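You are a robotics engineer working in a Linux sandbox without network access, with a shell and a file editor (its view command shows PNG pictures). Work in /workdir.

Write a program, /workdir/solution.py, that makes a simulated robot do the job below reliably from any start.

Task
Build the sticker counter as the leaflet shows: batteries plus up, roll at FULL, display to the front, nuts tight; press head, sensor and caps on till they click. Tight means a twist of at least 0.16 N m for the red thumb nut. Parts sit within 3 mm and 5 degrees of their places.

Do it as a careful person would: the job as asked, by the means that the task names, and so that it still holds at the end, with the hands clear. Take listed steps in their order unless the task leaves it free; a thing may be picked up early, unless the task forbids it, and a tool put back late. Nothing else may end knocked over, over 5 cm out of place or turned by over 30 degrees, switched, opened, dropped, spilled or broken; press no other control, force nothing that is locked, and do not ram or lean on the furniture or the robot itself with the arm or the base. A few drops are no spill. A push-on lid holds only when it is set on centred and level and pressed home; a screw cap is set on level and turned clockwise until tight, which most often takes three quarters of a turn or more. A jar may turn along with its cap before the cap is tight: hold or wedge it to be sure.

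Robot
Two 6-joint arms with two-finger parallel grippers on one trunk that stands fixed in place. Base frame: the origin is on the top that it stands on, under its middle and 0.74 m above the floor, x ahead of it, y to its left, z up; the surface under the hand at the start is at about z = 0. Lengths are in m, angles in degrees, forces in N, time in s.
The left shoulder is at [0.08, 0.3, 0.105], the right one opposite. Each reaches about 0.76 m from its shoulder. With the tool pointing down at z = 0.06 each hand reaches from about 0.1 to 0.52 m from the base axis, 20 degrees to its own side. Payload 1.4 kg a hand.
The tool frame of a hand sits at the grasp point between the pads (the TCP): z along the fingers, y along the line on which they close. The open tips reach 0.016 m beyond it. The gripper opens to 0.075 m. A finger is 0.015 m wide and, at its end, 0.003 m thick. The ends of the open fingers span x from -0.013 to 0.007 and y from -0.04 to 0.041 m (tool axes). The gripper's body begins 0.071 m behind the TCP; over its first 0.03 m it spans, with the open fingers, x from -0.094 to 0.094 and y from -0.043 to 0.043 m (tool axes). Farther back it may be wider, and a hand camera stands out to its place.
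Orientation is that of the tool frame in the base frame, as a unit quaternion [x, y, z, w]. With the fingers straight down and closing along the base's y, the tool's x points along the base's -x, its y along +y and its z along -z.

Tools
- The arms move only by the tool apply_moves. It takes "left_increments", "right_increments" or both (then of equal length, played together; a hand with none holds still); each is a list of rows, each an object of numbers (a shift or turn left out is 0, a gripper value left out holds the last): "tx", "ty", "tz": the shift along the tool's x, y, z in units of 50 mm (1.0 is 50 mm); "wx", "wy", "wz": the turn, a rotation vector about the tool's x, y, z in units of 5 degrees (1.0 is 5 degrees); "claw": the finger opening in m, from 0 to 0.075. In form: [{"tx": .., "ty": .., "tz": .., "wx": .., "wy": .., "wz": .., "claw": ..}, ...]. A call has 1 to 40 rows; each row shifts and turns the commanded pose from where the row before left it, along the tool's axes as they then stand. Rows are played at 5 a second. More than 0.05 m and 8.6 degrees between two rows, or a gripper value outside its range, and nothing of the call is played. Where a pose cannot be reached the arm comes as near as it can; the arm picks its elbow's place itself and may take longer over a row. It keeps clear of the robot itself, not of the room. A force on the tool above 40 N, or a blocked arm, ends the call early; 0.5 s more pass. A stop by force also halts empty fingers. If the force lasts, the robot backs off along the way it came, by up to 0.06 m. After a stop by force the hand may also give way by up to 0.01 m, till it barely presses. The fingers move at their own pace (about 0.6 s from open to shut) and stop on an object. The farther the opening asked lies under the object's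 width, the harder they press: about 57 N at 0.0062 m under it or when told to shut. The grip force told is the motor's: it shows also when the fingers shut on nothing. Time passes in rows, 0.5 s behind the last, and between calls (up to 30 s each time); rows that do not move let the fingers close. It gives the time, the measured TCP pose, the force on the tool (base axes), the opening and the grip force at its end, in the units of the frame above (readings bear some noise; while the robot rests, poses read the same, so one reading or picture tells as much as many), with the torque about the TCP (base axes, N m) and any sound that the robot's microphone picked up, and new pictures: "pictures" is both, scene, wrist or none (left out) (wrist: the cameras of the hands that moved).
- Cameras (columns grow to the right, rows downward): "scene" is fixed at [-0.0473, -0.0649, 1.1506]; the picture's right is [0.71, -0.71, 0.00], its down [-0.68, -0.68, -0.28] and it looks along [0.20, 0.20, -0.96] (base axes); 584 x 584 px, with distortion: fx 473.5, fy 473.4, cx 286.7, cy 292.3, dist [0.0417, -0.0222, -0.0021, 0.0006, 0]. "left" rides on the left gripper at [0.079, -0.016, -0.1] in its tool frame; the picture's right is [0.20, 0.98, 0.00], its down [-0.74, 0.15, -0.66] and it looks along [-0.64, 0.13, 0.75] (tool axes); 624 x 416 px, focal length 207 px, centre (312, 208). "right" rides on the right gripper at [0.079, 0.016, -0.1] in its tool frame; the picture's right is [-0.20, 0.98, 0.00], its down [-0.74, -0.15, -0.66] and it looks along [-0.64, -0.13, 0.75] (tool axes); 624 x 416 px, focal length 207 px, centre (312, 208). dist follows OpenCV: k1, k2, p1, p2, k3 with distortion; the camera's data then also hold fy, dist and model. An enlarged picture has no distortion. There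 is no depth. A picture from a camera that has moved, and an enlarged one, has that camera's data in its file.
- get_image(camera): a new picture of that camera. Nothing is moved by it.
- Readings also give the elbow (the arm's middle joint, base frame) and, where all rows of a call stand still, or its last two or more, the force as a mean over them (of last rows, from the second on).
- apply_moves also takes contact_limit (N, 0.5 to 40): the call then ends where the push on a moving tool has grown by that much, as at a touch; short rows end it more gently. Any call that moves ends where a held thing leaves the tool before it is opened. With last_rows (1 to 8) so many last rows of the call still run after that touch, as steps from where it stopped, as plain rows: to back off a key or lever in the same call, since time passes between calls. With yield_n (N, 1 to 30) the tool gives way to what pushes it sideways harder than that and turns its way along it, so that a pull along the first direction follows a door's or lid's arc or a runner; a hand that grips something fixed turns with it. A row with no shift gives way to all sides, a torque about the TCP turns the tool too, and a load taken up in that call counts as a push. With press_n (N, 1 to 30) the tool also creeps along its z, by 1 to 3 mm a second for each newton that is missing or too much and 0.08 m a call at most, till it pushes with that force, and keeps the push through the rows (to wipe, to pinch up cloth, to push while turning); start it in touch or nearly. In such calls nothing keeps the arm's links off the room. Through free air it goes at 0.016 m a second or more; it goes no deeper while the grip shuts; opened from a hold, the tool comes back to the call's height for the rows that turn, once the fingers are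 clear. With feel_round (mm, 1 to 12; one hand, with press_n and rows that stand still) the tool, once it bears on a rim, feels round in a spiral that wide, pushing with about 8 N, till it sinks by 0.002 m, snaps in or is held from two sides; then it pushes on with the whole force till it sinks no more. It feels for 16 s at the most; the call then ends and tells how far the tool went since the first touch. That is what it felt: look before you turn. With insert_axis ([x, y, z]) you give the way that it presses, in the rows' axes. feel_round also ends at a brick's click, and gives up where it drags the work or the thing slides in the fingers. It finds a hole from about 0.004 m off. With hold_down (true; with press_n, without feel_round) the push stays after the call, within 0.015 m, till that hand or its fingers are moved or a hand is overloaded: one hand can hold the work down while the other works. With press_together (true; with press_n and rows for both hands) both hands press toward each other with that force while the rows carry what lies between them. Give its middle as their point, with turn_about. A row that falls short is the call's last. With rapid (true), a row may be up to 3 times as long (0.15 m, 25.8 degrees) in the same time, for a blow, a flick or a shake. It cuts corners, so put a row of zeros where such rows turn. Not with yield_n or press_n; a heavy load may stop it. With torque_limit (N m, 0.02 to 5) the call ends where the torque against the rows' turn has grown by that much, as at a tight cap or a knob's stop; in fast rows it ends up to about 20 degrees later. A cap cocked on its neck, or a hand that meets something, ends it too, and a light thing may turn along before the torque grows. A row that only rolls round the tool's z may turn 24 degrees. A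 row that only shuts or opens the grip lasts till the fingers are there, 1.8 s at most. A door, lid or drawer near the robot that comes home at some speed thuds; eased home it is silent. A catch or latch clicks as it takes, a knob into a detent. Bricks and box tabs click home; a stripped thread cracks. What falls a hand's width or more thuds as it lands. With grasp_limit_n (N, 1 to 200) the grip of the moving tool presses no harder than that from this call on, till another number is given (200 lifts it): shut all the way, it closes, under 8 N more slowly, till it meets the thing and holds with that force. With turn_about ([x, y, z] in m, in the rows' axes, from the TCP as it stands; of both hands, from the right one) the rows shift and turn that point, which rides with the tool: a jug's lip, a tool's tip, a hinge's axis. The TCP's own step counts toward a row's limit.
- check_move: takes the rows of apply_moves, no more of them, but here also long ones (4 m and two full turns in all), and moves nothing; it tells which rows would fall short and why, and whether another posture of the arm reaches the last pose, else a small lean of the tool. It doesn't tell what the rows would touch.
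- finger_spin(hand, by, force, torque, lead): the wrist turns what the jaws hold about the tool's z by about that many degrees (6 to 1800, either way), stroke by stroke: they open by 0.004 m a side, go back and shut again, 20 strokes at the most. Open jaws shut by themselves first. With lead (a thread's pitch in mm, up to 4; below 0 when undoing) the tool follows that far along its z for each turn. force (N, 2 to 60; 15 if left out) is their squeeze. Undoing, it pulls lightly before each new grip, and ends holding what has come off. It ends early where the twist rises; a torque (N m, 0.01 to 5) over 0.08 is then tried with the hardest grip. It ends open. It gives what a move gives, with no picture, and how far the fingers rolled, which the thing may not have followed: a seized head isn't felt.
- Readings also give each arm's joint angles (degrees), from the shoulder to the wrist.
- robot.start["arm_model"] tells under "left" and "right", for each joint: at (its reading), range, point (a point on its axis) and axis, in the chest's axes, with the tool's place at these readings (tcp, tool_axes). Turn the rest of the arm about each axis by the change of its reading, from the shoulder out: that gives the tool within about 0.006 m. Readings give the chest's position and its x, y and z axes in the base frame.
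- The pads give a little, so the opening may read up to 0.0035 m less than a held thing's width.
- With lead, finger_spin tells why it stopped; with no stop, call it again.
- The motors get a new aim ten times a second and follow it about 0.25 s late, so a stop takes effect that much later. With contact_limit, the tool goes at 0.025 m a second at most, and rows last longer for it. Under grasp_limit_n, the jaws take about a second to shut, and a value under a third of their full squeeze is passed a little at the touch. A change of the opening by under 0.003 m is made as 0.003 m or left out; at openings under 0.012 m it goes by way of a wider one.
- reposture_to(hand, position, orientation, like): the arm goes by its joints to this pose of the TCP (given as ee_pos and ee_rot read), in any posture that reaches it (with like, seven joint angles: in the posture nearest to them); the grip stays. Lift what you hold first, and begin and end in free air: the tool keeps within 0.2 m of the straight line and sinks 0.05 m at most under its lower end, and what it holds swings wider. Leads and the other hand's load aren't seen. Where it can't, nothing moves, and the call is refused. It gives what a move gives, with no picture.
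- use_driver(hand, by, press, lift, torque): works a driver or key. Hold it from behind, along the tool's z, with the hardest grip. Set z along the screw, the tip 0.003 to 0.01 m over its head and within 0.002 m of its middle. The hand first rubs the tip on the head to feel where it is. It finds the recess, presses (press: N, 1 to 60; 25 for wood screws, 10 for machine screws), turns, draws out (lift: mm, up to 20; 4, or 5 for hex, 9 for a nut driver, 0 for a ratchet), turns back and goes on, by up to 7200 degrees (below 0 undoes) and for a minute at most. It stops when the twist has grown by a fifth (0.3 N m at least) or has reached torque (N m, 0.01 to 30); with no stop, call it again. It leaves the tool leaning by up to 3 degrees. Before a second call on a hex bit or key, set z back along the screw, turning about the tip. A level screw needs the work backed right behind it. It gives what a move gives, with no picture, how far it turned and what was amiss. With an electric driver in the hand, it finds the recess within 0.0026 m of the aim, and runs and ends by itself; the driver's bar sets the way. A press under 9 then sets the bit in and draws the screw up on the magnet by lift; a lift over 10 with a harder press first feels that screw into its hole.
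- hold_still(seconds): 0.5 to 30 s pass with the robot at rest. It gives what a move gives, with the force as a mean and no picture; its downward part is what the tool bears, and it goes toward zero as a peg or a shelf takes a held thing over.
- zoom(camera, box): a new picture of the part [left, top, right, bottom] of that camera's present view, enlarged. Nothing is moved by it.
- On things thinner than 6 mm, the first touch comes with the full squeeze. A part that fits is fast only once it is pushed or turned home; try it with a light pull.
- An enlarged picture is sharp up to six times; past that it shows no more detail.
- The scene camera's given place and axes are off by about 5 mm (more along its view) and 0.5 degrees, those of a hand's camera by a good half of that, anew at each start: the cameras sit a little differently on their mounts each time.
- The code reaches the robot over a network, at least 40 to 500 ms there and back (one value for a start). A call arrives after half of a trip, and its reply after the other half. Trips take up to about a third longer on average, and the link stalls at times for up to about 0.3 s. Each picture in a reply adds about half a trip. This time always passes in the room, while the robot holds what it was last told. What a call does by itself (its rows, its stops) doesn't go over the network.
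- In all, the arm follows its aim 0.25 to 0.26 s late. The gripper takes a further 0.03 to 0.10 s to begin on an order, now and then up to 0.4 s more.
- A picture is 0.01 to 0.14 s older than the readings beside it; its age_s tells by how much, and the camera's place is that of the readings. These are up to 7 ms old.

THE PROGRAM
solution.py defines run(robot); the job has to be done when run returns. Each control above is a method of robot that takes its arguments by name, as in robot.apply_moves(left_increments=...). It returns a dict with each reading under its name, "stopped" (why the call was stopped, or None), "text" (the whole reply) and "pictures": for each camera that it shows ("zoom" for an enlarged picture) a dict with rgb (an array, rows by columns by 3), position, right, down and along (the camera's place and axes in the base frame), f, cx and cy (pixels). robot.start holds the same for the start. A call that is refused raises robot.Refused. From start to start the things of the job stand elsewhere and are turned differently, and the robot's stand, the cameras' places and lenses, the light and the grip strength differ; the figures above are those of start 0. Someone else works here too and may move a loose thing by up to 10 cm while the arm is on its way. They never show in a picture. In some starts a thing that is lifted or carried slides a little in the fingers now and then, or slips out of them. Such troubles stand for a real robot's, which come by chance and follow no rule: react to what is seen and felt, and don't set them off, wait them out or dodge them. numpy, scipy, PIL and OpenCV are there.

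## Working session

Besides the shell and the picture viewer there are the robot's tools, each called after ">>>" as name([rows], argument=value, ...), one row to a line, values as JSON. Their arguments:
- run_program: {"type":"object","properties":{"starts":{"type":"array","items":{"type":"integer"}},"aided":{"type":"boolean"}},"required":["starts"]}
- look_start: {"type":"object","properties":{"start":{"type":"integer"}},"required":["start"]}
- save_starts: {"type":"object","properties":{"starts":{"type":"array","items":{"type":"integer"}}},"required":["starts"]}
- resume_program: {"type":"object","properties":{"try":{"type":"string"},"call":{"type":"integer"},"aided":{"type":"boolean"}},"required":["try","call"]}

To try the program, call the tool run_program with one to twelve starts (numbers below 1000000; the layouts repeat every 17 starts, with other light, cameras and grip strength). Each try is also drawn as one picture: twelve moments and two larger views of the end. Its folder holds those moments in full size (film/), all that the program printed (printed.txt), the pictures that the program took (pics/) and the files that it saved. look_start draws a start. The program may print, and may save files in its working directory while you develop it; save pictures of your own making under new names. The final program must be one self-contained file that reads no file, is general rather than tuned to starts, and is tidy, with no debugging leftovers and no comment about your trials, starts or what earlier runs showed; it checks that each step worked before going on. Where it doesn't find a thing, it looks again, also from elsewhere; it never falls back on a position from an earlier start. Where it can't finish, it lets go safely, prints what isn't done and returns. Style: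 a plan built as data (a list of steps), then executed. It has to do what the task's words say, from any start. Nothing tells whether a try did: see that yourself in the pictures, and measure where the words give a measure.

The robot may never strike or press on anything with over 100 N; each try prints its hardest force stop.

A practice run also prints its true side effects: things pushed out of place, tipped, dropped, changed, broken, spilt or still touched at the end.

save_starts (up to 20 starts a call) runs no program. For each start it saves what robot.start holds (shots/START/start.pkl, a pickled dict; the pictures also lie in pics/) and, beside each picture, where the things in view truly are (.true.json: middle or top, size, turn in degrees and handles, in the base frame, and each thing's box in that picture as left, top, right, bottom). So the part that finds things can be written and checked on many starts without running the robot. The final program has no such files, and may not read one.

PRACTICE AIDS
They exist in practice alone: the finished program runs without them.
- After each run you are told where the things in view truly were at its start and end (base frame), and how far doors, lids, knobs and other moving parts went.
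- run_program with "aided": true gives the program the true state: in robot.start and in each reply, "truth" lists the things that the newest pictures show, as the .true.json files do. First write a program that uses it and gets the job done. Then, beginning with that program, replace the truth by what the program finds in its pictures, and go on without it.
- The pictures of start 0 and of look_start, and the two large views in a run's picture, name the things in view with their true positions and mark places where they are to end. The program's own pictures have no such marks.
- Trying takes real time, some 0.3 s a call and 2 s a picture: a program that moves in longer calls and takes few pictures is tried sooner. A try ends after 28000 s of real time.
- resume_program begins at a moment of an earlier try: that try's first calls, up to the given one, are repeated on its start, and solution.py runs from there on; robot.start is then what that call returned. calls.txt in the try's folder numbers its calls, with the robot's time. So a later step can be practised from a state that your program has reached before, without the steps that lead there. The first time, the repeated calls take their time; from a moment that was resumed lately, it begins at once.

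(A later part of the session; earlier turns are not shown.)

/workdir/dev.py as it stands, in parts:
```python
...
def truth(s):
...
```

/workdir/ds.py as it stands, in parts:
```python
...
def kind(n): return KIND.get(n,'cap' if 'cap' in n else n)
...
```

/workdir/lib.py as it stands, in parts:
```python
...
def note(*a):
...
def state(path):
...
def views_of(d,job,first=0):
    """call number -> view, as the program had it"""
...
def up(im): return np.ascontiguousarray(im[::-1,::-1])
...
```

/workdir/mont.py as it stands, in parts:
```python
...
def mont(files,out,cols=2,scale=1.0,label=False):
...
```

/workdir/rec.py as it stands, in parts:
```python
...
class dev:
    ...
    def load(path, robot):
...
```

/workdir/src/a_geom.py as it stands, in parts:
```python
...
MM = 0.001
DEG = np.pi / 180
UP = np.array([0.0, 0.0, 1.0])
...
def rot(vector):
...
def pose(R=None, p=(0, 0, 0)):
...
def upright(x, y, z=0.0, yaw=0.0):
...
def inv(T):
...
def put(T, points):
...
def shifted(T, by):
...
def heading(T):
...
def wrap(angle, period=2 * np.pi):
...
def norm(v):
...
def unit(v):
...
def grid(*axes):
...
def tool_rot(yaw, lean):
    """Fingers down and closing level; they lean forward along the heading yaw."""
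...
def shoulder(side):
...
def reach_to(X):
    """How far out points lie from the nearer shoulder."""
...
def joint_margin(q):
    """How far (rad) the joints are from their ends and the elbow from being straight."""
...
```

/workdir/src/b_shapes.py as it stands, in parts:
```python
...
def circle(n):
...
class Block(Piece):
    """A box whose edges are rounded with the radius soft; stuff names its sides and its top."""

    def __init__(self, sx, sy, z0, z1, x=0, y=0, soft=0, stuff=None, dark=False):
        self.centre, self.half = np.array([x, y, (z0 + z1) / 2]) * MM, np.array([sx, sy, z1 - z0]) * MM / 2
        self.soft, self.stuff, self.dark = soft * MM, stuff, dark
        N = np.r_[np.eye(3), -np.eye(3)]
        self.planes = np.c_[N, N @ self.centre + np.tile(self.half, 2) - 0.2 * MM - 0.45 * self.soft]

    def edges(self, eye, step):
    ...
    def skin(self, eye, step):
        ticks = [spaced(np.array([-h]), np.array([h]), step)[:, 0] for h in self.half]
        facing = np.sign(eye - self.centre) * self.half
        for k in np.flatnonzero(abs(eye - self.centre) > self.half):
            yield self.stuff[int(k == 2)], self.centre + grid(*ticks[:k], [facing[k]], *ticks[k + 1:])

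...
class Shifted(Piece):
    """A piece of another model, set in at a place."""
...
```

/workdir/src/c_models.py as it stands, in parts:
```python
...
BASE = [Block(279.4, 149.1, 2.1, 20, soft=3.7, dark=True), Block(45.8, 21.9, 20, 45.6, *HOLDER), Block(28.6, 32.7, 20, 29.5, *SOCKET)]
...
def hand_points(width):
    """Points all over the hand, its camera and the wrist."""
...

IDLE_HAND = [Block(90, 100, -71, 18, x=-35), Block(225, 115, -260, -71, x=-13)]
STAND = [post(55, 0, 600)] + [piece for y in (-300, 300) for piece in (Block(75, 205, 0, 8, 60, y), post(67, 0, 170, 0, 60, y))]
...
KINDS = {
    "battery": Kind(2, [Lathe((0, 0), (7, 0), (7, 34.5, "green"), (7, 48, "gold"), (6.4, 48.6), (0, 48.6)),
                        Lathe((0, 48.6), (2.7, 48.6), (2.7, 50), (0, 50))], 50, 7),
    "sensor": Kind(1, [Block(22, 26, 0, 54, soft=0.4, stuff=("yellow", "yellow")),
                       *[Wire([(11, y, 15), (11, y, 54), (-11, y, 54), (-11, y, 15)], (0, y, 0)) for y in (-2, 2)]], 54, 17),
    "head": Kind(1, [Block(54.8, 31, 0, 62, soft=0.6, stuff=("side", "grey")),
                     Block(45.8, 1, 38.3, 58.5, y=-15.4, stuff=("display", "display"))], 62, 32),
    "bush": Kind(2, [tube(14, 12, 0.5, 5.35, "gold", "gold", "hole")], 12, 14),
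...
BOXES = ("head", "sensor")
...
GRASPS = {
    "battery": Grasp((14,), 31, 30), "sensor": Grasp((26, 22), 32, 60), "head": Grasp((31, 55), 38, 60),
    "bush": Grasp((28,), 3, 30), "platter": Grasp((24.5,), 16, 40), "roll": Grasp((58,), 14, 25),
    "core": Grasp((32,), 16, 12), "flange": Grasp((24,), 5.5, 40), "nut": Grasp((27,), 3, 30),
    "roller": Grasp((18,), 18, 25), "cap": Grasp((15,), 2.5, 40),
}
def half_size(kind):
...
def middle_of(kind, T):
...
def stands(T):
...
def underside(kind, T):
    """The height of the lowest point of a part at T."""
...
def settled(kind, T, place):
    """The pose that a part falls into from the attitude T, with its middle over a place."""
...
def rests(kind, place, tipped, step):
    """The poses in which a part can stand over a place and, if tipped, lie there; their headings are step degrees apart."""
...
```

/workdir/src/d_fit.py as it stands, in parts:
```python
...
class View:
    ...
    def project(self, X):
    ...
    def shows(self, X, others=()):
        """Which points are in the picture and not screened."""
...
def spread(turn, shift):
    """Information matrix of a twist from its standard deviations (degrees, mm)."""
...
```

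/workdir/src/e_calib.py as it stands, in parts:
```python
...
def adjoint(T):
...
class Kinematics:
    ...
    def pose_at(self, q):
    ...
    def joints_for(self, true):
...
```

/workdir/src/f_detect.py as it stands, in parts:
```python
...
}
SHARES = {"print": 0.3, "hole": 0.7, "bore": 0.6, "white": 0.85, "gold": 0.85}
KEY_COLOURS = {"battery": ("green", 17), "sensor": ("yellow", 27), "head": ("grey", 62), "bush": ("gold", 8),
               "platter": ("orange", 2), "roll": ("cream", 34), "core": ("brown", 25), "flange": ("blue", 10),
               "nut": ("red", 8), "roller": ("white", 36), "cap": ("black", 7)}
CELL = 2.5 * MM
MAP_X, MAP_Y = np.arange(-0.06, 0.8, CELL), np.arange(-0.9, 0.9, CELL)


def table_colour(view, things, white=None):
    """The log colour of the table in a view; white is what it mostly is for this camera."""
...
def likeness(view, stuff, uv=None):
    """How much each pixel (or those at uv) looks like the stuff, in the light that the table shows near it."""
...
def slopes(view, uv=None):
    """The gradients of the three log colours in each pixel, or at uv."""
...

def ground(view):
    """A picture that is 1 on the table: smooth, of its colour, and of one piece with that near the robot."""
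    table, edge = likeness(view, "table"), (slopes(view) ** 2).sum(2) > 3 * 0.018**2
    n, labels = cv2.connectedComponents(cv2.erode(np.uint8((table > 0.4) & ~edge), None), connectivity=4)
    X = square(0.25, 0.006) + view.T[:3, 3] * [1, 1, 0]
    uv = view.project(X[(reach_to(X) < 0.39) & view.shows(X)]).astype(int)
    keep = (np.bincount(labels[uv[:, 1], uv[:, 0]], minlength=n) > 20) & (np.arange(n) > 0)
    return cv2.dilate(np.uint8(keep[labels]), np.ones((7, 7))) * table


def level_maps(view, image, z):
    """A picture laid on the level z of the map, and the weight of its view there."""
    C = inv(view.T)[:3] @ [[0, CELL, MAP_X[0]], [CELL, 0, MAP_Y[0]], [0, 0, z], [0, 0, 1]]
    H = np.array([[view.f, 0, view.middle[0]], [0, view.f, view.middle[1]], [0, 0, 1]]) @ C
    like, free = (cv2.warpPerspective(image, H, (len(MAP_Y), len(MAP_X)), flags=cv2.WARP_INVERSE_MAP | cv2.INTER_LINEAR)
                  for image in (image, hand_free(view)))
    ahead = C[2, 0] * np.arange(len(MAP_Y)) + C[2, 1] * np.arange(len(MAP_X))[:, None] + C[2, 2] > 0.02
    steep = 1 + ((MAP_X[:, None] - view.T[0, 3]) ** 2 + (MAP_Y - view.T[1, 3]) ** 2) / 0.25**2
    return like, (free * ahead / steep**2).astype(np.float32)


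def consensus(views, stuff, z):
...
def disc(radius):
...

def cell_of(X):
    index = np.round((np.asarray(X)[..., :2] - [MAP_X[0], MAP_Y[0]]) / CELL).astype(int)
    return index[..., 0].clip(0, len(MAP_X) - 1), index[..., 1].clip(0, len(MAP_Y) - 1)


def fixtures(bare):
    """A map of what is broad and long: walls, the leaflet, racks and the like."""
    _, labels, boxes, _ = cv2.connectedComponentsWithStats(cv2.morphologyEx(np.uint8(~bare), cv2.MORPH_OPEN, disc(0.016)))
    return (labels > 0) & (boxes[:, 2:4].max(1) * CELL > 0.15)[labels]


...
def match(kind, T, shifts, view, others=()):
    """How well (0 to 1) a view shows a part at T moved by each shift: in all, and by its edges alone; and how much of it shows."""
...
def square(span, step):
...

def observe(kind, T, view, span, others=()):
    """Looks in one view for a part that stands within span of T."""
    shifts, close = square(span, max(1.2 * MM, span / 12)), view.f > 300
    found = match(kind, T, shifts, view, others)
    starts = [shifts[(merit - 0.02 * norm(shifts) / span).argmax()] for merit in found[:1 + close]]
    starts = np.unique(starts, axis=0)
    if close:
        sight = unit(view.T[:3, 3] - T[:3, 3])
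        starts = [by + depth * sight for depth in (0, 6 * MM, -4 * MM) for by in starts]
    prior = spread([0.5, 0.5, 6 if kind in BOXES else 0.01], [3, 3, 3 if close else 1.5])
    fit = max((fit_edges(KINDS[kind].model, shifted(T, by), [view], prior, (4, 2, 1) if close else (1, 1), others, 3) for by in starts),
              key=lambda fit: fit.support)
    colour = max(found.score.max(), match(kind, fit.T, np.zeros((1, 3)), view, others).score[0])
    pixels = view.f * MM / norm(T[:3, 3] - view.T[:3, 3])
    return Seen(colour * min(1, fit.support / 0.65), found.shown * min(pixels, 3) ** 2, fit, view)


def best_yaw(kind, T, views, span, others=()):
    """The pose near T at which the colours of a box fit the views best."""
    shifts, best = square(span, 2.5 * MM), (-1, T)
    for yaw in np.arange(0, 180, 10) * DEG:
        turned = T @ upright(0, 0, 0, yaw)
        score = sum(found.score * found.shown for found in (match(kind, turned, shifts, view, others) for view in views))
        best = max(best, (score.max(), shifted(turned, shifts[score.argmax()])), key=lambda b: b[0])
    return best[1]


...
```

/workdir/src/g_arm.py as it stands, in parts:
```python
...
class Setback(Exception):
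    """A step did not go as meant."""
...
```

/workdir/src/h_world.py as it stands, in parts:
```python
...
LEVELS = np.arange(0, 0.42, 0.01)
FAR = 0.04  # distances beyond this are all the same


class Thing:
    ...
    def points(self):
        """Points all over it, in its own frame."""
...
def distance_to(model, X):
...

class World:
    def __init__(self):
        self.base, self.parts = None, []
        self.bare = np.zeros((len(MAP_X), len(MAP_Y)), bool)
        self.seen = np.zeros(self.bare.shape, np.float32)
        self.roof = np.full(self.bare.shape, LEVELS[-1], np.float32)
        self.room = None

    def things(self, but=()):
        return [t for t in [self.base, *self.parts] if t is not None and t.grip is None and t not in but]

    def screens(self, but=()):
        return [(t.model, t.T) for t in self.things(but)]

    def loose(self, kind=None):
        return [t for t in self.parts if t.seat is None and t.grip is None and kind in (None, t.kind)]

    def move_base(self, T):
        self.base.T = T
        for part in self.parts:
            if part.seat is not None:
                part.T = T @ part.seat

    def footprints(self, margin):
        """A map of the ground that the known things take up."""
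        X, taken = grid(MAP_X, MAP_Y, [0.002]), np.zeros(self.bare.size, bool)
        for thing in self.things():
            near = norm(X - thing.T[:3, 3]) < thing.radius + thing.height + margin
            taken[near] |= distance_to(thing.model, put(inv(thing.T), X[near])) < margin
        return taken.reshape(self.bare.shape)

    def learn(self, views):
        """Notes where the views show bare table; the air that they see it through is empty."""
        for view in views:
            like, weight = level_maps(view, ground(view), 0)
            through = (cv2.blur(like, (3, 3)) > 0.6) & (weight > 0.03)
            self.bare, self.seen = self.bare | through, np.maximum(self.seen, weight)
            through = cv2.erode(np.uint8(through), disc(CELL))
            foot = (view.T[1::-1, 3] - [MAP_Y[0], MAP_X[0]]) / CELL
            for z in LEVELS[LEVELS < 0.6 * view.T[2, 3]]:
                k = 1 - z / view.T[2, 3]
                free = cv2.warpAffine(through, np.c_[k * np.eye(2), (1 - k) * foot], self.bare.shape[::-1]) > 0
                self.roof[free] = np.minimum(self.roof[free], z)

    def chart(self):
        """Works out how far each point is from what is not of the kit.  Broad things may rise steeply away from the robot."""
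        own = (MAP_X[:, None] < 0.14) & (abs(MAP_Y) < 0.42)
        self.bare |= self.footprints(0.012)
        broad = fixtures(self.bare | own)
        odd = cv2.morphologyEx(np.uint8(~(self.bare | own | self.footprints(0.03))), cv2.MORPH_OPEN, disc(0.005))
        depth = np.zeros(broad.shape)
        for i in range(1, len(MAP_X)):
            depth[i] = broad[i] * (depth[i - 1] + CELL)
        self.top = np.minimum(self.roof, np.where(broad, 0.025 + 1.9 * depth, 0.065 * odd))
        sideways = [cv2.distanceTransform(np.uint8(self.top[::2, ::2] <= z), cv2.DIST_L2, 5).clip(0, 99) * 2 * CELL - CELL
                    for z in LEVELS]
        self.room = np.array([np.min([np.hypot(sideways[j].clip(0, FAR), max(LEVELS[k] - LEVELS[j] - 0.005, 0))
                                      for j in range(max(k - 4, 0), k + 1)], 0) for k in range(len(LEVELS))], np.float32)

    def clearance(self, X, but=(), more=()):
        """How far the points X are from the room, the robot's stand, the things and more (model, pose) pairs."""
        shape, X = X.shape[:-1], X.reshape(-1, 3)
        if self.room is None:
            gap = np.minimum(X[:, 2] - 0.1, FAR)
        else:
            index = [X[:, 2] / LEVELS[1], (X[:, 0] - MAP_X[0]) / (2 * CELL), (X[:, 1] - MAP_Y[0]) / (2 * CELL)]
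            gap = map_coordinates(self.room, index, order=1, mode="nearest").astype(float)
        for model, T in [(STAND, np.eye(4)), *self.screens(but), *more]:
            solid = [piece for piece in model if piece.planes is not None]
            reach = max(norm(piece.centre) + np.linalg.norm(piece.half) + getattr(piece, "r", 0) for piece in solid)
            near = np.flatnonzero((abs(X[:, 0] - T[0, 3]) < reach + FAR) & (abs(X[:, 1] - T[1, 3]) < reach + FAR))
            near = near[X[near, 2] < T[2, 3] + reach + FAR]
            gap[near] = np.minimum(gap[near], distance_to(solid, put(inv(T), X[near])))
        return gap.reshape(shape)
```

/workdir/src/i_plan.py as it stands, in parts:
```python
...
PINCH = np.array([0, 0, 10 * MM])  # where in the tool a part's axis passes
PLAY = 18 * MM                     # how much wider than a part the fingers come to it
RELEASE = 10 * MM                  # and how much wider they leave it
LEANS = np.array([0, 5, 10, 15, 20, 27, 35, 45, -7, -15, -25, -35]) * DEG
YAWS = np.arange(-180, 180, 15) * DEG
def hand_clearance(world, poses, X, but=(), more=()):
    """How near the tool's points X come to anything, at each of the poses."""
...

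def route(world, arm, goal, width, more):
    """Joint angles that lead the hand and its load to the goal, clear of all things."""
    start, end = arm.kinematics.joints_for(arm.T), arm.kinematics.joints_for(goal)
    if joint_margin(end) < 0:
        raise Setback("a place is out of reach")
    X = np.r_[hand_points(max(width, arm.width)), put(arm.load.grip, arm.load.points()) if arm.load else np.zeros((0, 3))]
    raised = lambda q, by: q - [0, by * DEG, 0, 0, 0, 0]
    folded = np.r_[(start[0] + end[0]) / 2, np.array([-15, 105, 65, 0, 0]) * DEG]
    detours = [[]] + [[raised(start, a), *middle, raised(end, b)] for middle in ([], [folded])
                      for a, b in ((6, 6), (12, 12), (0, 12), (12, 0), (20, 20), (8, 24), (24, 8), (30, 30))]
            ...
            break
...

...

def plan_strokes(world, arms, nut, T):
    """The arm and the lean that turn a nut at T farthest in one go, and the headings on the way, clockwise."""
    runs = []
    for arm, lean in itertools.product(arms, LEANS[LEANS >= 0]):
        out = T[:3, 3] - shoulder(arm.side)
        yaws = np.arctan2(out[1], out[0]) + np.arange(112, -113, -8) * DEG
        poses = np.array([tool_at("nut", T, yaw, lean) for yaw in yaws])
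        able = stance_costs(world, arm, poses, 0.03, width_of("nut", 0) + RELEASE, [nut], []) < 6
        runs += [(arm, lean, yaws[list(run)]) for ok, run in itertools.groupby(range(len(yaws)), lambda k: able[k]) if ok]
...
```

```bash
cd /workdir && cat > ed.py <<'E'
def sub(f,a,b,n=1):
    s=open('/workdir/src/'+f).read(); assert s.count(a)>=1,(f,a); open('/workdir/src/'+f,'w').write(s.replace(a,b) if n==0 else s.replace(a,b,n))
def cut(f,a,b,new):
    """replaces from the start of a up to (not including) b; b None: to the end"""
    s=open('/workdir/src/'+f).read(); i=s.index(a); j=len(s) if b is None else s.index(b,i+1); open('/workdir/src/'+f,'w').write(s[:i]+new+s[j:])
E
python3 - <<'E'
from ed import *
sub('b_shapes.py','stuff names its sides and its top."""','stuff names its faces across x, y and z."""')
sub('b_shapes.py','''        for k in np.flatnonzero(abs(eye - self.centre) > self.half):
            yield self.stuff[int(k == 2)], self.centre + grid(*ticks[:k], [facing[k]], *ticks[k + 1:])''',
'''        for k in np.flatnonzero(abs(eye - self.centre) > self.half + 0.2 * norm(eye - self.centre)):
            if self.stuff[k] is not None:
                yield self.stuff[k], self.centre + grid(*ticks[:k], [facing[k]], *ticks[k + 1:])''')
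sub('c_models.py','stuff=("yellow", "yellow")','stuff=["yellow"] * 3')
sub('c_models.py','stuff=("side", "grey")','stuff=("side", "side", "grey")')
sub('c_models.py','stuff=("display", "display")','stuff=(None, "display", None)')
sub('f_detect.py','"gold": 0.85}','"gold": 0.85, "display": 0.55}')
cut('f_detect.py','def ground(view):','def level_maps','''def ground(view, seeds):
    """A picture that is 1 on the table: smooth, of its colour, and of one piece with that at the points seeds."""
    table, edge = likeness(view, "table"), (slopes(view) ** 2).sum(2) > 3 * 0.018**2
    n, labels = cv2.connectedComponents(cv2.erode(np.uint8((table > 0.4) & ~edge), None), connectivity=4)
    uv = view.project(seeds[view.shows(seeds)]).astype(int)
    keep = (np.bincount(labels[uv[:, 1], uv[:, 0]], minlength=n) > 20) & (np.arange(n) > 0)
    return cv2.dilate(np.uint8(keep[labels]), np.ones((7, 7))) * table


''')
sub('f_detect.py','''    prior = spread([0.5, 0.5, 6 if kind in BOXES else 0.01], [3, 3, 3 if close else 1.5])
''','''    A = adjoint(pose(T[:3, :3]) @ pose(None, -UP * half_size(kind)[2]))
    prior = A.T @ spread([0.5, 0.5, 6], [3, 3, 3 if close else 1.5]) @ A + unspun(kind)
''')
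sub('f_detect.py','''def observe(kind''','''def unspun(kind):
    """Information that keeps a fit from spinning a round part."""
    return spread([99, 99, 99 if kind in BOXES else 0.01], 99)


def observe(kind''')
sub('f_detect.py','for a part that stands within span of T','for a part that rests within span of T')
cut('f_detect.py','def best_yaw(',None,'''def best_pose(kind, tries, views, span, others=()):
    """Of the poses tries and their shifts, the one at which the colours of a part fit the views best."""
    shifts, best = square(span, max(2.5 * MM, span / 8)), (-1, None)
    for T in tries:
        score = sum(found.score * found.shown for found in (match(kind, T, shifts, view, others) for view in views))
        best = max(best, (score.max(), shifted(T, shifts[score.argmax()])), key=lambda b: b[0])
    return best[1]


def appraise(kind, place, views, others=(), span=0.008, tipped=False):
    """The score (0 to 1) over the best views of a part that rests near a place, and its pose."""
    middle = place + UP * min(half_size(kind)[2 * (not tipped):])
    views = sorted((v for v in views if v.shows(middle[None], others)[0]), key=lambda v: norm(middle - v.T[:3, 3]) / v.f)[:5]
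    tries = list(rests(kind, place, tipped, 15 if tipped else 10))
    if not views:
        return 0.0, tries[0]
    T = tries[0]
    if len(tries) > 1:
        T, span = best_pose(kind, tries, views[:3], max(span, 0.016), others), 0.008
    seen = [observe(kind, T, view, max(span, 0.3 * KINDS[kind].radius * MM), others) for view in views]
    weights = np.array([s.weight * s.score for s in seen]) + 1e-9
    middle = weights**2 @ [middle_of(kind, s.fit.T) for s in seen] / (weights**2).sum()
    return weights.sum() / (sum(s.weight for s in seen) + 0.03), settled(kind, seen[weights.argmax()].fit.T, np.r_[middle[:2], place[2]])


def summits(votes, radius, count, least):
    """The places on the map with the most votes, at least a radius apart."""
    for _ in range(count):
        i, j = np.unravel_index(votes.argmax(), votes.shape)
        if votes[i, j] < least:
            return
        yield np.array([MAP_X[i], MAP_Y[j], 0])
        cv2.circle(votes, (int(j), int(i)), int(radius / CELL), 0, -1)


def proposals(kind, views, chance, count, level, tipped):
    """The places on a level where the views agree most on the key colour of this kind."""
    stuff, z = KEY_COLOURS[kind]
    radius = KINDS[kind].radius * MM
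    votes = consensus(views, stuff, level + (1.4 * half_size(kind)[1] if tipped else z * MM))
    votes = cv2.GaussianBlur(votes, (0, 0), 0.6 * min(radius, 0.03) / CELL) - cv2.GaussianBlur(votes, (0, 0), 2 * radius / CELL)
    return [place + level * UP for place in summits(votes * chance, 1.5 * radius + 0.008, count, 0.01)]
''')
sub('f_detect.py','''MAP_X, MAP_Y = np.arange(-0.06, 0.8, CELL), np.arange(-0.9, 0.9, CELL)
''','''MAP_X, MAP_Y = np.arange(-0.06, 0.8, CELL), np.arange(-0.9, 0.9, CELL)
MAP = grid(MAP_X, MAP_Y, [0.0]).reshape(len(MAP_X), len(MAP_Y), 3)
''')
sub('f_detect.py','''def cell_of(X):''','''def grown(mask, radius):
    return cv2.dilate(np.uint8(mask), disc(radius)) > 0


def opened(mask, radius):
    """What of a map a disc fits into."""
    return cv2.morphologyEx(np.uint8(mask), cv2.MORPH_OPEN, disc(radius)) > 0


def cell_of(X):''')
sub('f_detect.py','cv2.morphologyEx(np.uint8(~bare), cv2.MORPH_OPEN, disc(0.016))','np.uint8(opened(~bare, 0.016))')

cut('h_world.py','class World:','    def clearance','''class World:
    """The base and the parts, and maps of the table.

    bare: where it bears nothing but things of the kit; roof: how high anything else can reach;
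    seen and empty: how well it was seen lately, and where nothing at all stood on it then.
    """

    def __init__(self):
        self.base, self.parts = None, []
        self.bare = np.zeros(MAP.shape[:2], bool)
        self.roof = np.full(self.bare.shape, LEVELS[-1], np.float32)
        self.broad = self.top = self.room = self.seen = self.empty = None
        self.start_afresh()

    def start_afresh(self):
        self.seen, self.empty = np.zeros(self.bare.shape, np.float32), np.zeros(self.bare.shape, bool)

    def things(self, but=()):
        return [t for t in [self.base, *self.parts] if t is not None and t.grip is None and t not in but]

    def screens(self, but=()):
        return [(t.model, t.T) for t in self.things(but)]

    def loose(self, kind=None):
        return [t for t in self.parts if t.seat is None and t.grip is None and kind in (None, t.kind)]

    def assembly(self):
        """The model of the base with all that is fitted to it."""
        return BASE + [Shifted(piece, part.seat[:3, 3]) for part in self.parts if part.seat is not None for piece in part.model]

    def move_base(self, T):
        self.base.T = upright(*T[:2, 3], 0, heading(T))
        for part in self.parts:
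            if part.seat is not None:
                part.T = self.base.T @ part.seat

    def footprints(self, margin, z=0.003):
        """A map of where the known things are at the height z."""
        X, taken = MAP + z * UP, np.zeros(self.bare.shape, bool)
        for thing in self.things():
            near = cv2.circle(np.uint8(0 * taken), np.ravel(cell_of(thing.T[:3, 3]))[::-1].tolist(),
                              int((thing.radius + thing.height + margin) / CELL), 1, -1) > 0
            taken[near] |= distance_to(thing.model, put(inv(thing.T), X[near])) < margin
        return taken

    def in_sight(self, eye):
        """Points of the table that are surely not hidden from an eye by anything but the kit."""
        X = square(0.25, 0.006) + eye * [1, 1, 0]
        sure = reach_to(X) < 0.39
        if self.top is not None:
            rays = X[:, None] + (eye - X)[:, None] * np.linspace(0, 0.6, 10)[:, None]
            sure |= (self.top[cell_of(rays)] <= rays[..., 2]).all(1) & opened(self.bare, 0.02)[cell_of(X)]
        return X[sure]

    def learn(self, views):
        """Notes where the views show bare table; the air that they see it through is empty."""
        for view in views:
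            like, weight = level_maps(view, ground(view, self.in_sight(view.T[:3, 3])), 0)
            through = (cv2.blur(like, (3, 3)) > 0.6) & (weight > 0.03)
            self.bare, self.empty, self.seen = self.bare | through, self.empty | through, np.maximum(self.seen, weight)
            through = cv2.erode(np.uint8(through), disc(CELL))
            foot = (view.T[1::-1, 3] - [MAP_Y[0], MAP_X[0]]) / CELL
            for z in LEVELS[LEVELS < 0.6 * view.T[2, 3]]:
                k = 1 - z / view.T[2, 3]
                free = cv2.warpAffine(through, np.c_[k * np.eye(2), (1 - k) * foot], self.bare.shape[::-1]) > 0
                self.roof[free] = np.minimum(self.roof[free], z)

    def chart(self):
        """Works out how far each point is from what is not of the kit.  Broad things may rise steeply away from the robot."""
        free = self.bare | self.footprints(0.012) | OWN_GROUND
        self.broad = fixtures(free)
        odd = opened(~(free | self.footprints(0.03)), 0.005)
        depth = np.zeros(odd.shape)
        for i in range(1, len(MAP_X)):
            depth[i] = self.broad[i] * (depth[i - 1] + CELL)
        self.top = np.minimum(self.roof, np.where(self.broad, 0.025 + 1.9 * depth, 0.065 * odd))
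        sideways = [cv2.distanceTransform(np.uint8(self.top[::2, ::2] <= z), cv2.DIST_L2, 5).clip(0, 99) * 2 * CELL - CELL
                    for z in LEVELS]
        self.room = np.array([np.min([np.hypot(sideways[j].clip(0, FAR), max(LEVELS[k] - LEVELS[j] - 0.005, 0))
                                      for j in range(max(k - 4, 0), k + 1)], 0) for k in range(len(LEVELS))], np.float32)

    def confirm(self):
        """Takes the ground under and behind the known things as bare."""
        self.bare |= self.footprints(0.012) | (self.footprints(0.03) & ~self.broad)

    def unexplained(self):
        """A map of where something stood lately that is neither a known thing nor a fixture."""
        return opened(~(self.empty | self.broad | self.footprints(0.012)) & (self.seen > 0.05), 0.003)

''')
sub('h_world.py','''FAR = 0.04  # distances beyond this are all the same
''','''FAR = 0.04  # distances beyond this are all the same
OWN_GROUND = (MAP[..., 0] < 0.14) & (abs(MAP[..., 1]) < 0.42)
''')
E
cat > t.py <<'E'
from lib import *
ims=[]
for s,name in ((25,'roller'),(33,'battery'),(24,'head'),(18,'battery')):
    d='runs/017_start%d'%s;job=state(d+'/state00.pkl');old=job.world
    V,log=views_of(d,job);V={k:v for k,v in V.items() if k<=job.calls and v.f<300}
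    w=World();w.base=old.base
    for v in V.values(): v.white=table_colour(v,w.screens(),v.arm.white)
    vs=list(V.values());w.learn(vs[:16]);w.parts=old.parts;w.chart()
    u0=w.unexplained()
    for v in vs[16:]: w.learn([v]);w.chart()
    tr=[x for x in truth(s) if name in x['name']]
    m=np.dstack([w.bare*200]*3).astype(np.uint8);m[w.broad]=(0,0,120);m[w.footprints(0.)]=(0,160,0);m[u0]=(255,255,0);m[w.unexplained()]=(255,0,255)
    for x in tr: i,j=cell_of(np.array(x['centre']));cv2.circle(m,(int(j),int(i)),7,(255,0,0),1)
    ims.append(up(m))
mont(ims,'v/a.png',2,1)
E
time python3 t.py
```

```text
real	1m2.408s
user	0m59.606s
sys	0m1.714s
```

View /workdir/v/a.png

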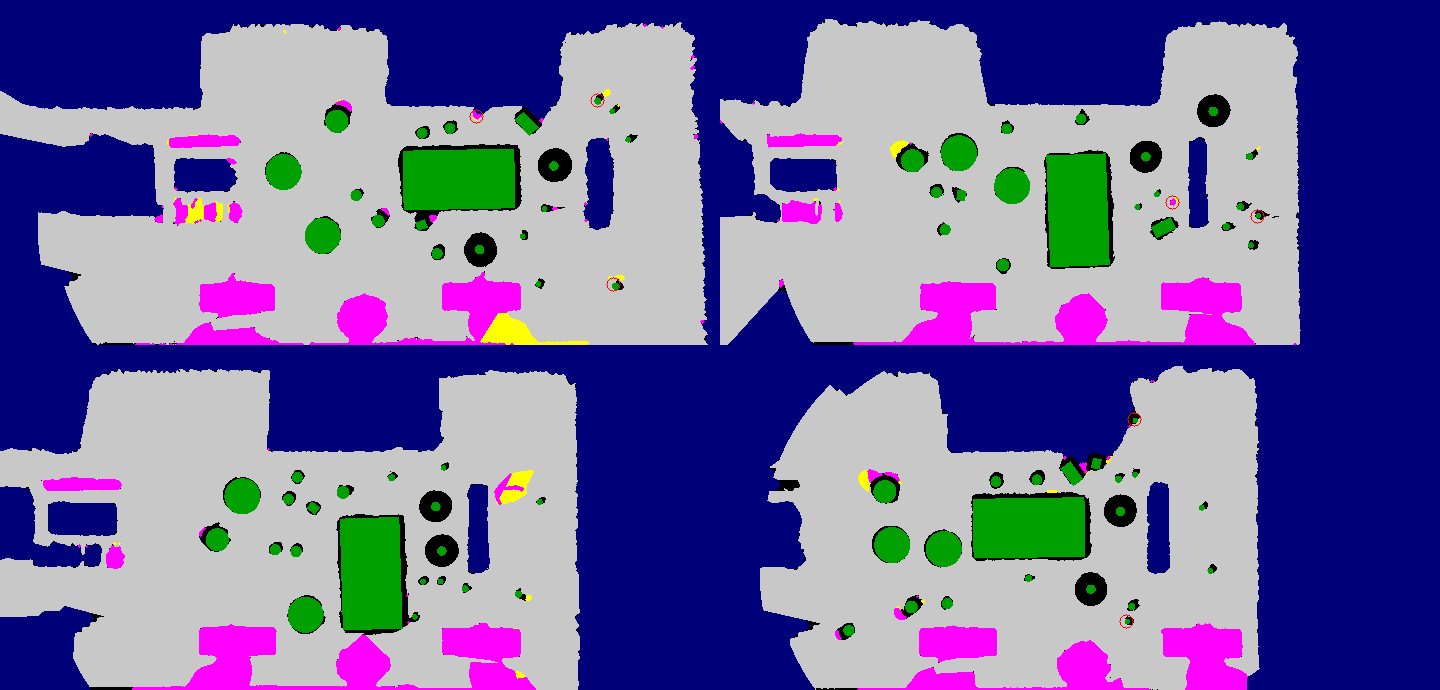

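```bash
cd /workdir && python3 - <<'E'
from ed import *
sub('h_world.py','''        return opened(~(self.empty | self.broad | self.footprints(0.012)) & (self.seen > 0.05), 0.003)''',
'''        stand = OWN_GROUND & ((MAP[..., 0] < 0.06) | (distance_to(STAND, MAP) < 0.015))
        return opened(~(self.empty | self.broad | stand | self.footprints(0.012)) & (self.seen > 0.05), 0.003)''')
cut('i_plan.py','LEANS =','YAWS','''LEANS = np.array([0, 5, 10, 15, 20, 27, 35, 41, 47, 53, 59, -7, -15, -25, -31, -35, -42]) * DEG
''')
cut('i_plan.py','def route(','def plan_strokes','''def ways_out(kinematics, q):
    """Postures by which an arm can leave the posture q: raised at the shoulder, or moved up and outward."""
    T = kinematics.pose_at(q)
    out = unit((T[:3, 3] - shoulder(kinematics.side)) * [1, 1, 0])
    moved = [kinematics.joints_for(shifted(T, up * UP + far * out)) for up, far in ((0.08, 0), (0.05, 0.07), (0.12, 0.1))]
    return [q - [0, by * DEG, 0, 0, 0, 0] for by in (0, 6, 12, 20, 30)] + [to if joint_margin(to) > 0 else q for to in moved]


def route(world, arm, goal, width, more):
    """Joint angles that lead the hand and its load to the goal, clear of all things."""
    start, end = arm.kinematics.joints_for(arm.T), arm.kinematics.joints_for(goal)
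    if joint_margin(end) < 0:
        raise Setback("a place is out of reach")
    X = np.r_[hand_points(max(width, arm.width)), put(arm.load.grip, arm.load.points()) if arm.load else np.zeros((0, 3))]
    folded = np.r_[(start[0] + end[0]) / 2, np.array([-15, 105, 65, 0, 0]) * DEG]
    leave, come = ways_out(arm.kinematics, start), ways_out(arm.kinematics, end)
    pairs = [(0, 0), (1, 1), (2, 2), (0, 2), (2, 0), (3, 3), (1, 3), (3, 1), (4, 4), (5, 5), (6, 2), (2, 6), (6, 6), (7, 3), (3, 7), (7, 7)]
    best = (np.inf, 0, None)
    for middle, (a, b) in itertools.product(([], [folded]), pairs):
        stops = [start, leave[a], *middle, come[b], end]
        joints = np.concatenate([[start]] + [np.linspace(p, q, 1 + int(np.ceil(abs(q - p).max() / (2 * DEG))))[1:] for p, q in zip(stops, stops[1:])])
        poses = np.array([arm.kinematics.pose_at(q) for q in joints])
        gap = hand_clearance(world, poses, X, more=more)
        gone = np.r_[0, np.cumsum(norm(np.diff(poses[:, :3, 3], axis=0)))]
        need = np.minimum(0.025, np.minimum(gap[0] + 0.2 * gone, gap[-1] + 0.2 * (gone[-1] - gone)) - 0.002)
        loss = max(min(gap[0], gap[-1], 0.005) - gap.min() - 0.002, 0)
        best = min(best, ((need - gap).max() + 10 * loss, loss, joints), key=lambda b: b[0])
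        if best[0] <= 0:
            break
    note('   route', len(middle), a, b, 'short %.1f ends %.1f %.1f least %.1f' % (best[0] / MM, gap[0] / MM, gap[-1] / MM, gap.min() / MM))
    if best[1] > 0:
        raise Setback("there is no clear way")
    return best[2]


def tool_at(kind, T, spin, lean):
    """The pose of the tool that holds a part at T; spin and lean are its heading and its lean as the part has them."""
    R, (across, along) = tool_rot(spin, lean), abs(np.array([np.sin(lean), np.cos(lean)]))
    height = min(GRASPS[kind].tip + 6 * along + 6.3 * across, KINDS[kind].height - 2 * across**2)
    tool = T @ pose(R, (height if np.cos(lean) > 0 else KINDS[kind].height - height) * MM * UP - R @ PINCH)
    return shifted(tool, max(underside(kind, T) + 2 * MM - put(tool, FINGERTIPS)[:, 2].min(), 0) * UP)


def stance_costs(world, arm, poses, rise, width, but):
    """The cost of working at each tool pose and on the way up from it; infinite where that can't be done."""
    heights, X = np.linspace(0, rise, 2 + int(rise / 0.035)), hand_points(width)
    strokes = poses[:, None] + (pose(None, UP) - np.eye(4)) * heights[:, None, None]
    q = arm.kinematics.joints_for(strokes)
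    margin, gap = joint_margin(q).min(1), np.zeros(len(poses))
    over_table = (poses[:, 2, :3] @ X[X[:, 2] < -0.03].T).min(1) + poses[:, 2, 3]
    able = (margin > 2 * DEG) & (over_table > 3 * MM)
    if able.any():
        gap[able] = np.minimum(hand_clearance(world, strokes[able], X, but).min(1), over_table[able] + 2 * MM)
    cost = (3 * ((0.014 - gap).clip(0) / 0.01) ** 2 + ((10 * DEG - margin).clip(0) / (7 * DEG)) ** 2
            + (q[:, 0, 4] / (35 * DEG)) ** 2 + (q[:, 0, 5] / (160 * DEG)) ** 2)
    return np.where(able & (gap > 1.5 * MM), cost, np.inf)


def width_of(kind, face):
    widths = GRASPS[kind].widths
    return widths[face % len(widths)] * MM


def lift_of(kind, T):
    """How far the hand goes straight down to a part at T, and up again; from the base, the part has to clear the spindles."""
    if not stands(T):
        return 0.04 + underside(kind, T) / 2
    return max((KINDS[kind].height - GRASPS[kind].tip + 15) * MM, 0.035, (0.108 - T[2, 3]) * (T[2, 3] > 0.012))


def slack_of(kind, T):
    """How far askew a part may be put down and still fall into the pose T."""
    half = half_size(kind)
    return min(0.6 * np.arctan2(half[1], half[2]), 20 * DEG) if abs(T[2, 2]) > 0.5 else 20 * DEG


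# A way to hold a part at T: the arm's number, the face of the part that the hand heads for, its spin and
# its lean; slack: by how much the lean of the grip in which the part comes may differ.
STANCE = np.dtype([("cost", float), ("arm", int), ("face", int), ("spin", float), ("lean", float), ("slack", float), ("T", float, (4, 4))])


def stances(world, arms, part, T, rise=None):
    """The good ways to hold a part that rests at T or, with a rise, is fitted there: the best for each arm, face and lean."""
    kind, up, found = part.kind, T[2, :3], []
    if kind in BOXES:
        choices = [(face, [face * np.pi / 2]) for face in range(4)]
    else:
        choices = [(0, YAWS)] if abs(up[2]) > 0.97 else [(0, [np.arctan2(up[1], up[0]) + turn]) for turn in (0, np.pi)]
    for face, spins in choices:
        ahead, across, _ = up @ rot(UP * spins[0])
        if abs(across) > 0.25:
            continue
        leans = LEANS if rise is None else LEANS[abs(LEANS) < 48 * DEG]
        own_leans = wrap(leans - np.arctan2(ahead, up[2]) * (len(spins) == 1) - np.pi * (len(spins) > 1 and up[2] < 0))
        poses = np.array([tool_at(kind, T, spin, lean) for lean in own_leans for spin in spins])
        width = min(width_of(kind, face) + (PLAY if rise is None else RELEASE), 0.075)
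        for a, arm in enumerate(arms):
            costs = stance_costs(world, arm, poses, rise or lift_of(kind, T), width, [part]).reshape(len(leans), -1)
            costs += (leans[:, None] / (50 * DEG if rise is None else 12 * DEG)) ** 2
            found += [(cost.min(), a, face, spins[cost.argmin()], lean, slack_of(kind, T) if rise is None else 0, T)
                      for cost, lean in zip(costs, own_leans) if np.isfinite(cost.min())]
    return np.array(found, STANCE).view(np.recarray)


Carry = namedtuple("Carry", "cost start end")


def best_carry(starts, ends):
    if not len(starts) or not len(ends):
        return Carry(np.inf, None, None)
    askew = abs(wrap(starts.lean[:, None] - ends.lean)) / (ends.slack + 2 * DEG)
    fits = (starts.arm[:, None] == ends.arm) & (starts.face[:, None] == ends.face) & (askew <= 1)
    cost = np.where(fits, starts.cost[:, None] + ends.cost + 3 * askew, np.inf)
    i, j = np.unravel_index(cost.argmin(), cost.shape)
    return Carry(cost[i, j], starts[i], ends[j])


def free_spots(world, part, goal, count):
    """Roomy places on the table that the arm nearest to the part and the one nearest to its goal reach well."""
    X = grid(np.arange(0.1, 0.56, 0.01), np.arange(-0.6, 0.6, 0.01), [0.008])
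    radius = part.radius if stands(part.T) else max(half_size(part.kind))
    around = X[:, None] + np.r_[circle(12) * (radius + 0.005), circle(6) * radius / 2]
    room = world.clearance(around, [part]).min(1)
    merit = np.where((room > 0.012) & world.bare[cell_of(around)].all(1), room, -np.inf)
    for end, easy in ((part.T, 0.42), (goal, 0.36)):
        out = norm((X - shoulder("left" if end[1, 3] > 0 else "right"))[:, :2])
        merit -= 0.25 * ((out - easy).clip(0) + (0.22 - out).clip(0)) + 0.01 * norm(X - end[:3, 3])
    for _ in range(count):
        spot = X[merit.argmax()]
        if np.isfinite(merit.max()):
            yield spot * [1, 1, 0]
        merit[norm(X - spot) < 0.05] = -np.inf


def halts(world, arms, part, goal, tipped):
    """The stances at places on the table where a part can be put down on its way: standing or, if tipped, lying too."""
    poses = [T for k, spot in enumerate(free_spots(world, part, goal, 6))
             for T in rests(part.kind, spot, tipped and k < 2, 30) if T[2, 2] > -0.5]
    return [halt for halt in (stances(world, arms, part, T) for T in poses) if len(halt)]


def plan_carry(world, arms, part, goal, rise):
    """The first carry of the best series that takes a part to its goal, however it lies."""
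    starts, last = stances(world, arms, part, part.T), stances(world, arms, part, goal, rise)
    best = best_carry(starts, last)
    note('   direct %.1f' % best.cost, len(starts), len(last))
    for tipped in (False, True)[:1 + (not stands(part.T))]:
        if best.cost > (30 if tipped else 6) and len(starts) and len(last):
            stops, ends = halts(world, arms, part, goal, tipped), last
            for _ in range(1 + (not stands(part.T)) + tipped):
                onward = [halt.copy() for halt in stops]
                for halt in onward:
                    halt.cost += 3 + best_carry(halt, ends).cost
                ends = np.concatenate([last, *onward]).view(np.recarray)
                ends = ends[np.isfinite(ends.cost)]
            best = best_carry(starts, ends)
    if np.isinf(best.cost):
        raise Setback(f"no hand can bring the {part.kind} to its place")
    note('   chosen %.1f' % best.cost, *[f'{arms[s.arm].side} f{s.face} {s.spin / DEG:.0f} {s.lean / DEG:.0f}' for s in best[1:]], best.end['T'][:3, 3] / MM, best.end['T'][:3, 2])
    return best


''')
sub('i_plan.py','''        yaws = np.arctan2(out[1], out[0]) + np.arange(112, -113, -8) * DEG''','''        yaws = np.arctan2(out[1], out[0]) - heading(T) + np.arange(112, -113, -8) * DEG''')
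sub('i_plan.py','itertools.product(arms, LEANS[LEANS >= 0])','itertools.product(arms, LEANS[:8])')
sub('i_plan.py','[nut], []) < 6','[nut]) < 6')
sub('c_models.py','''IDLE_HAND =''','''FINGERTIPS = grid([-4.7, 6.5], [0], [16]) * MM
IDLE_HAND =''')
E
```

```text
(no output)
```

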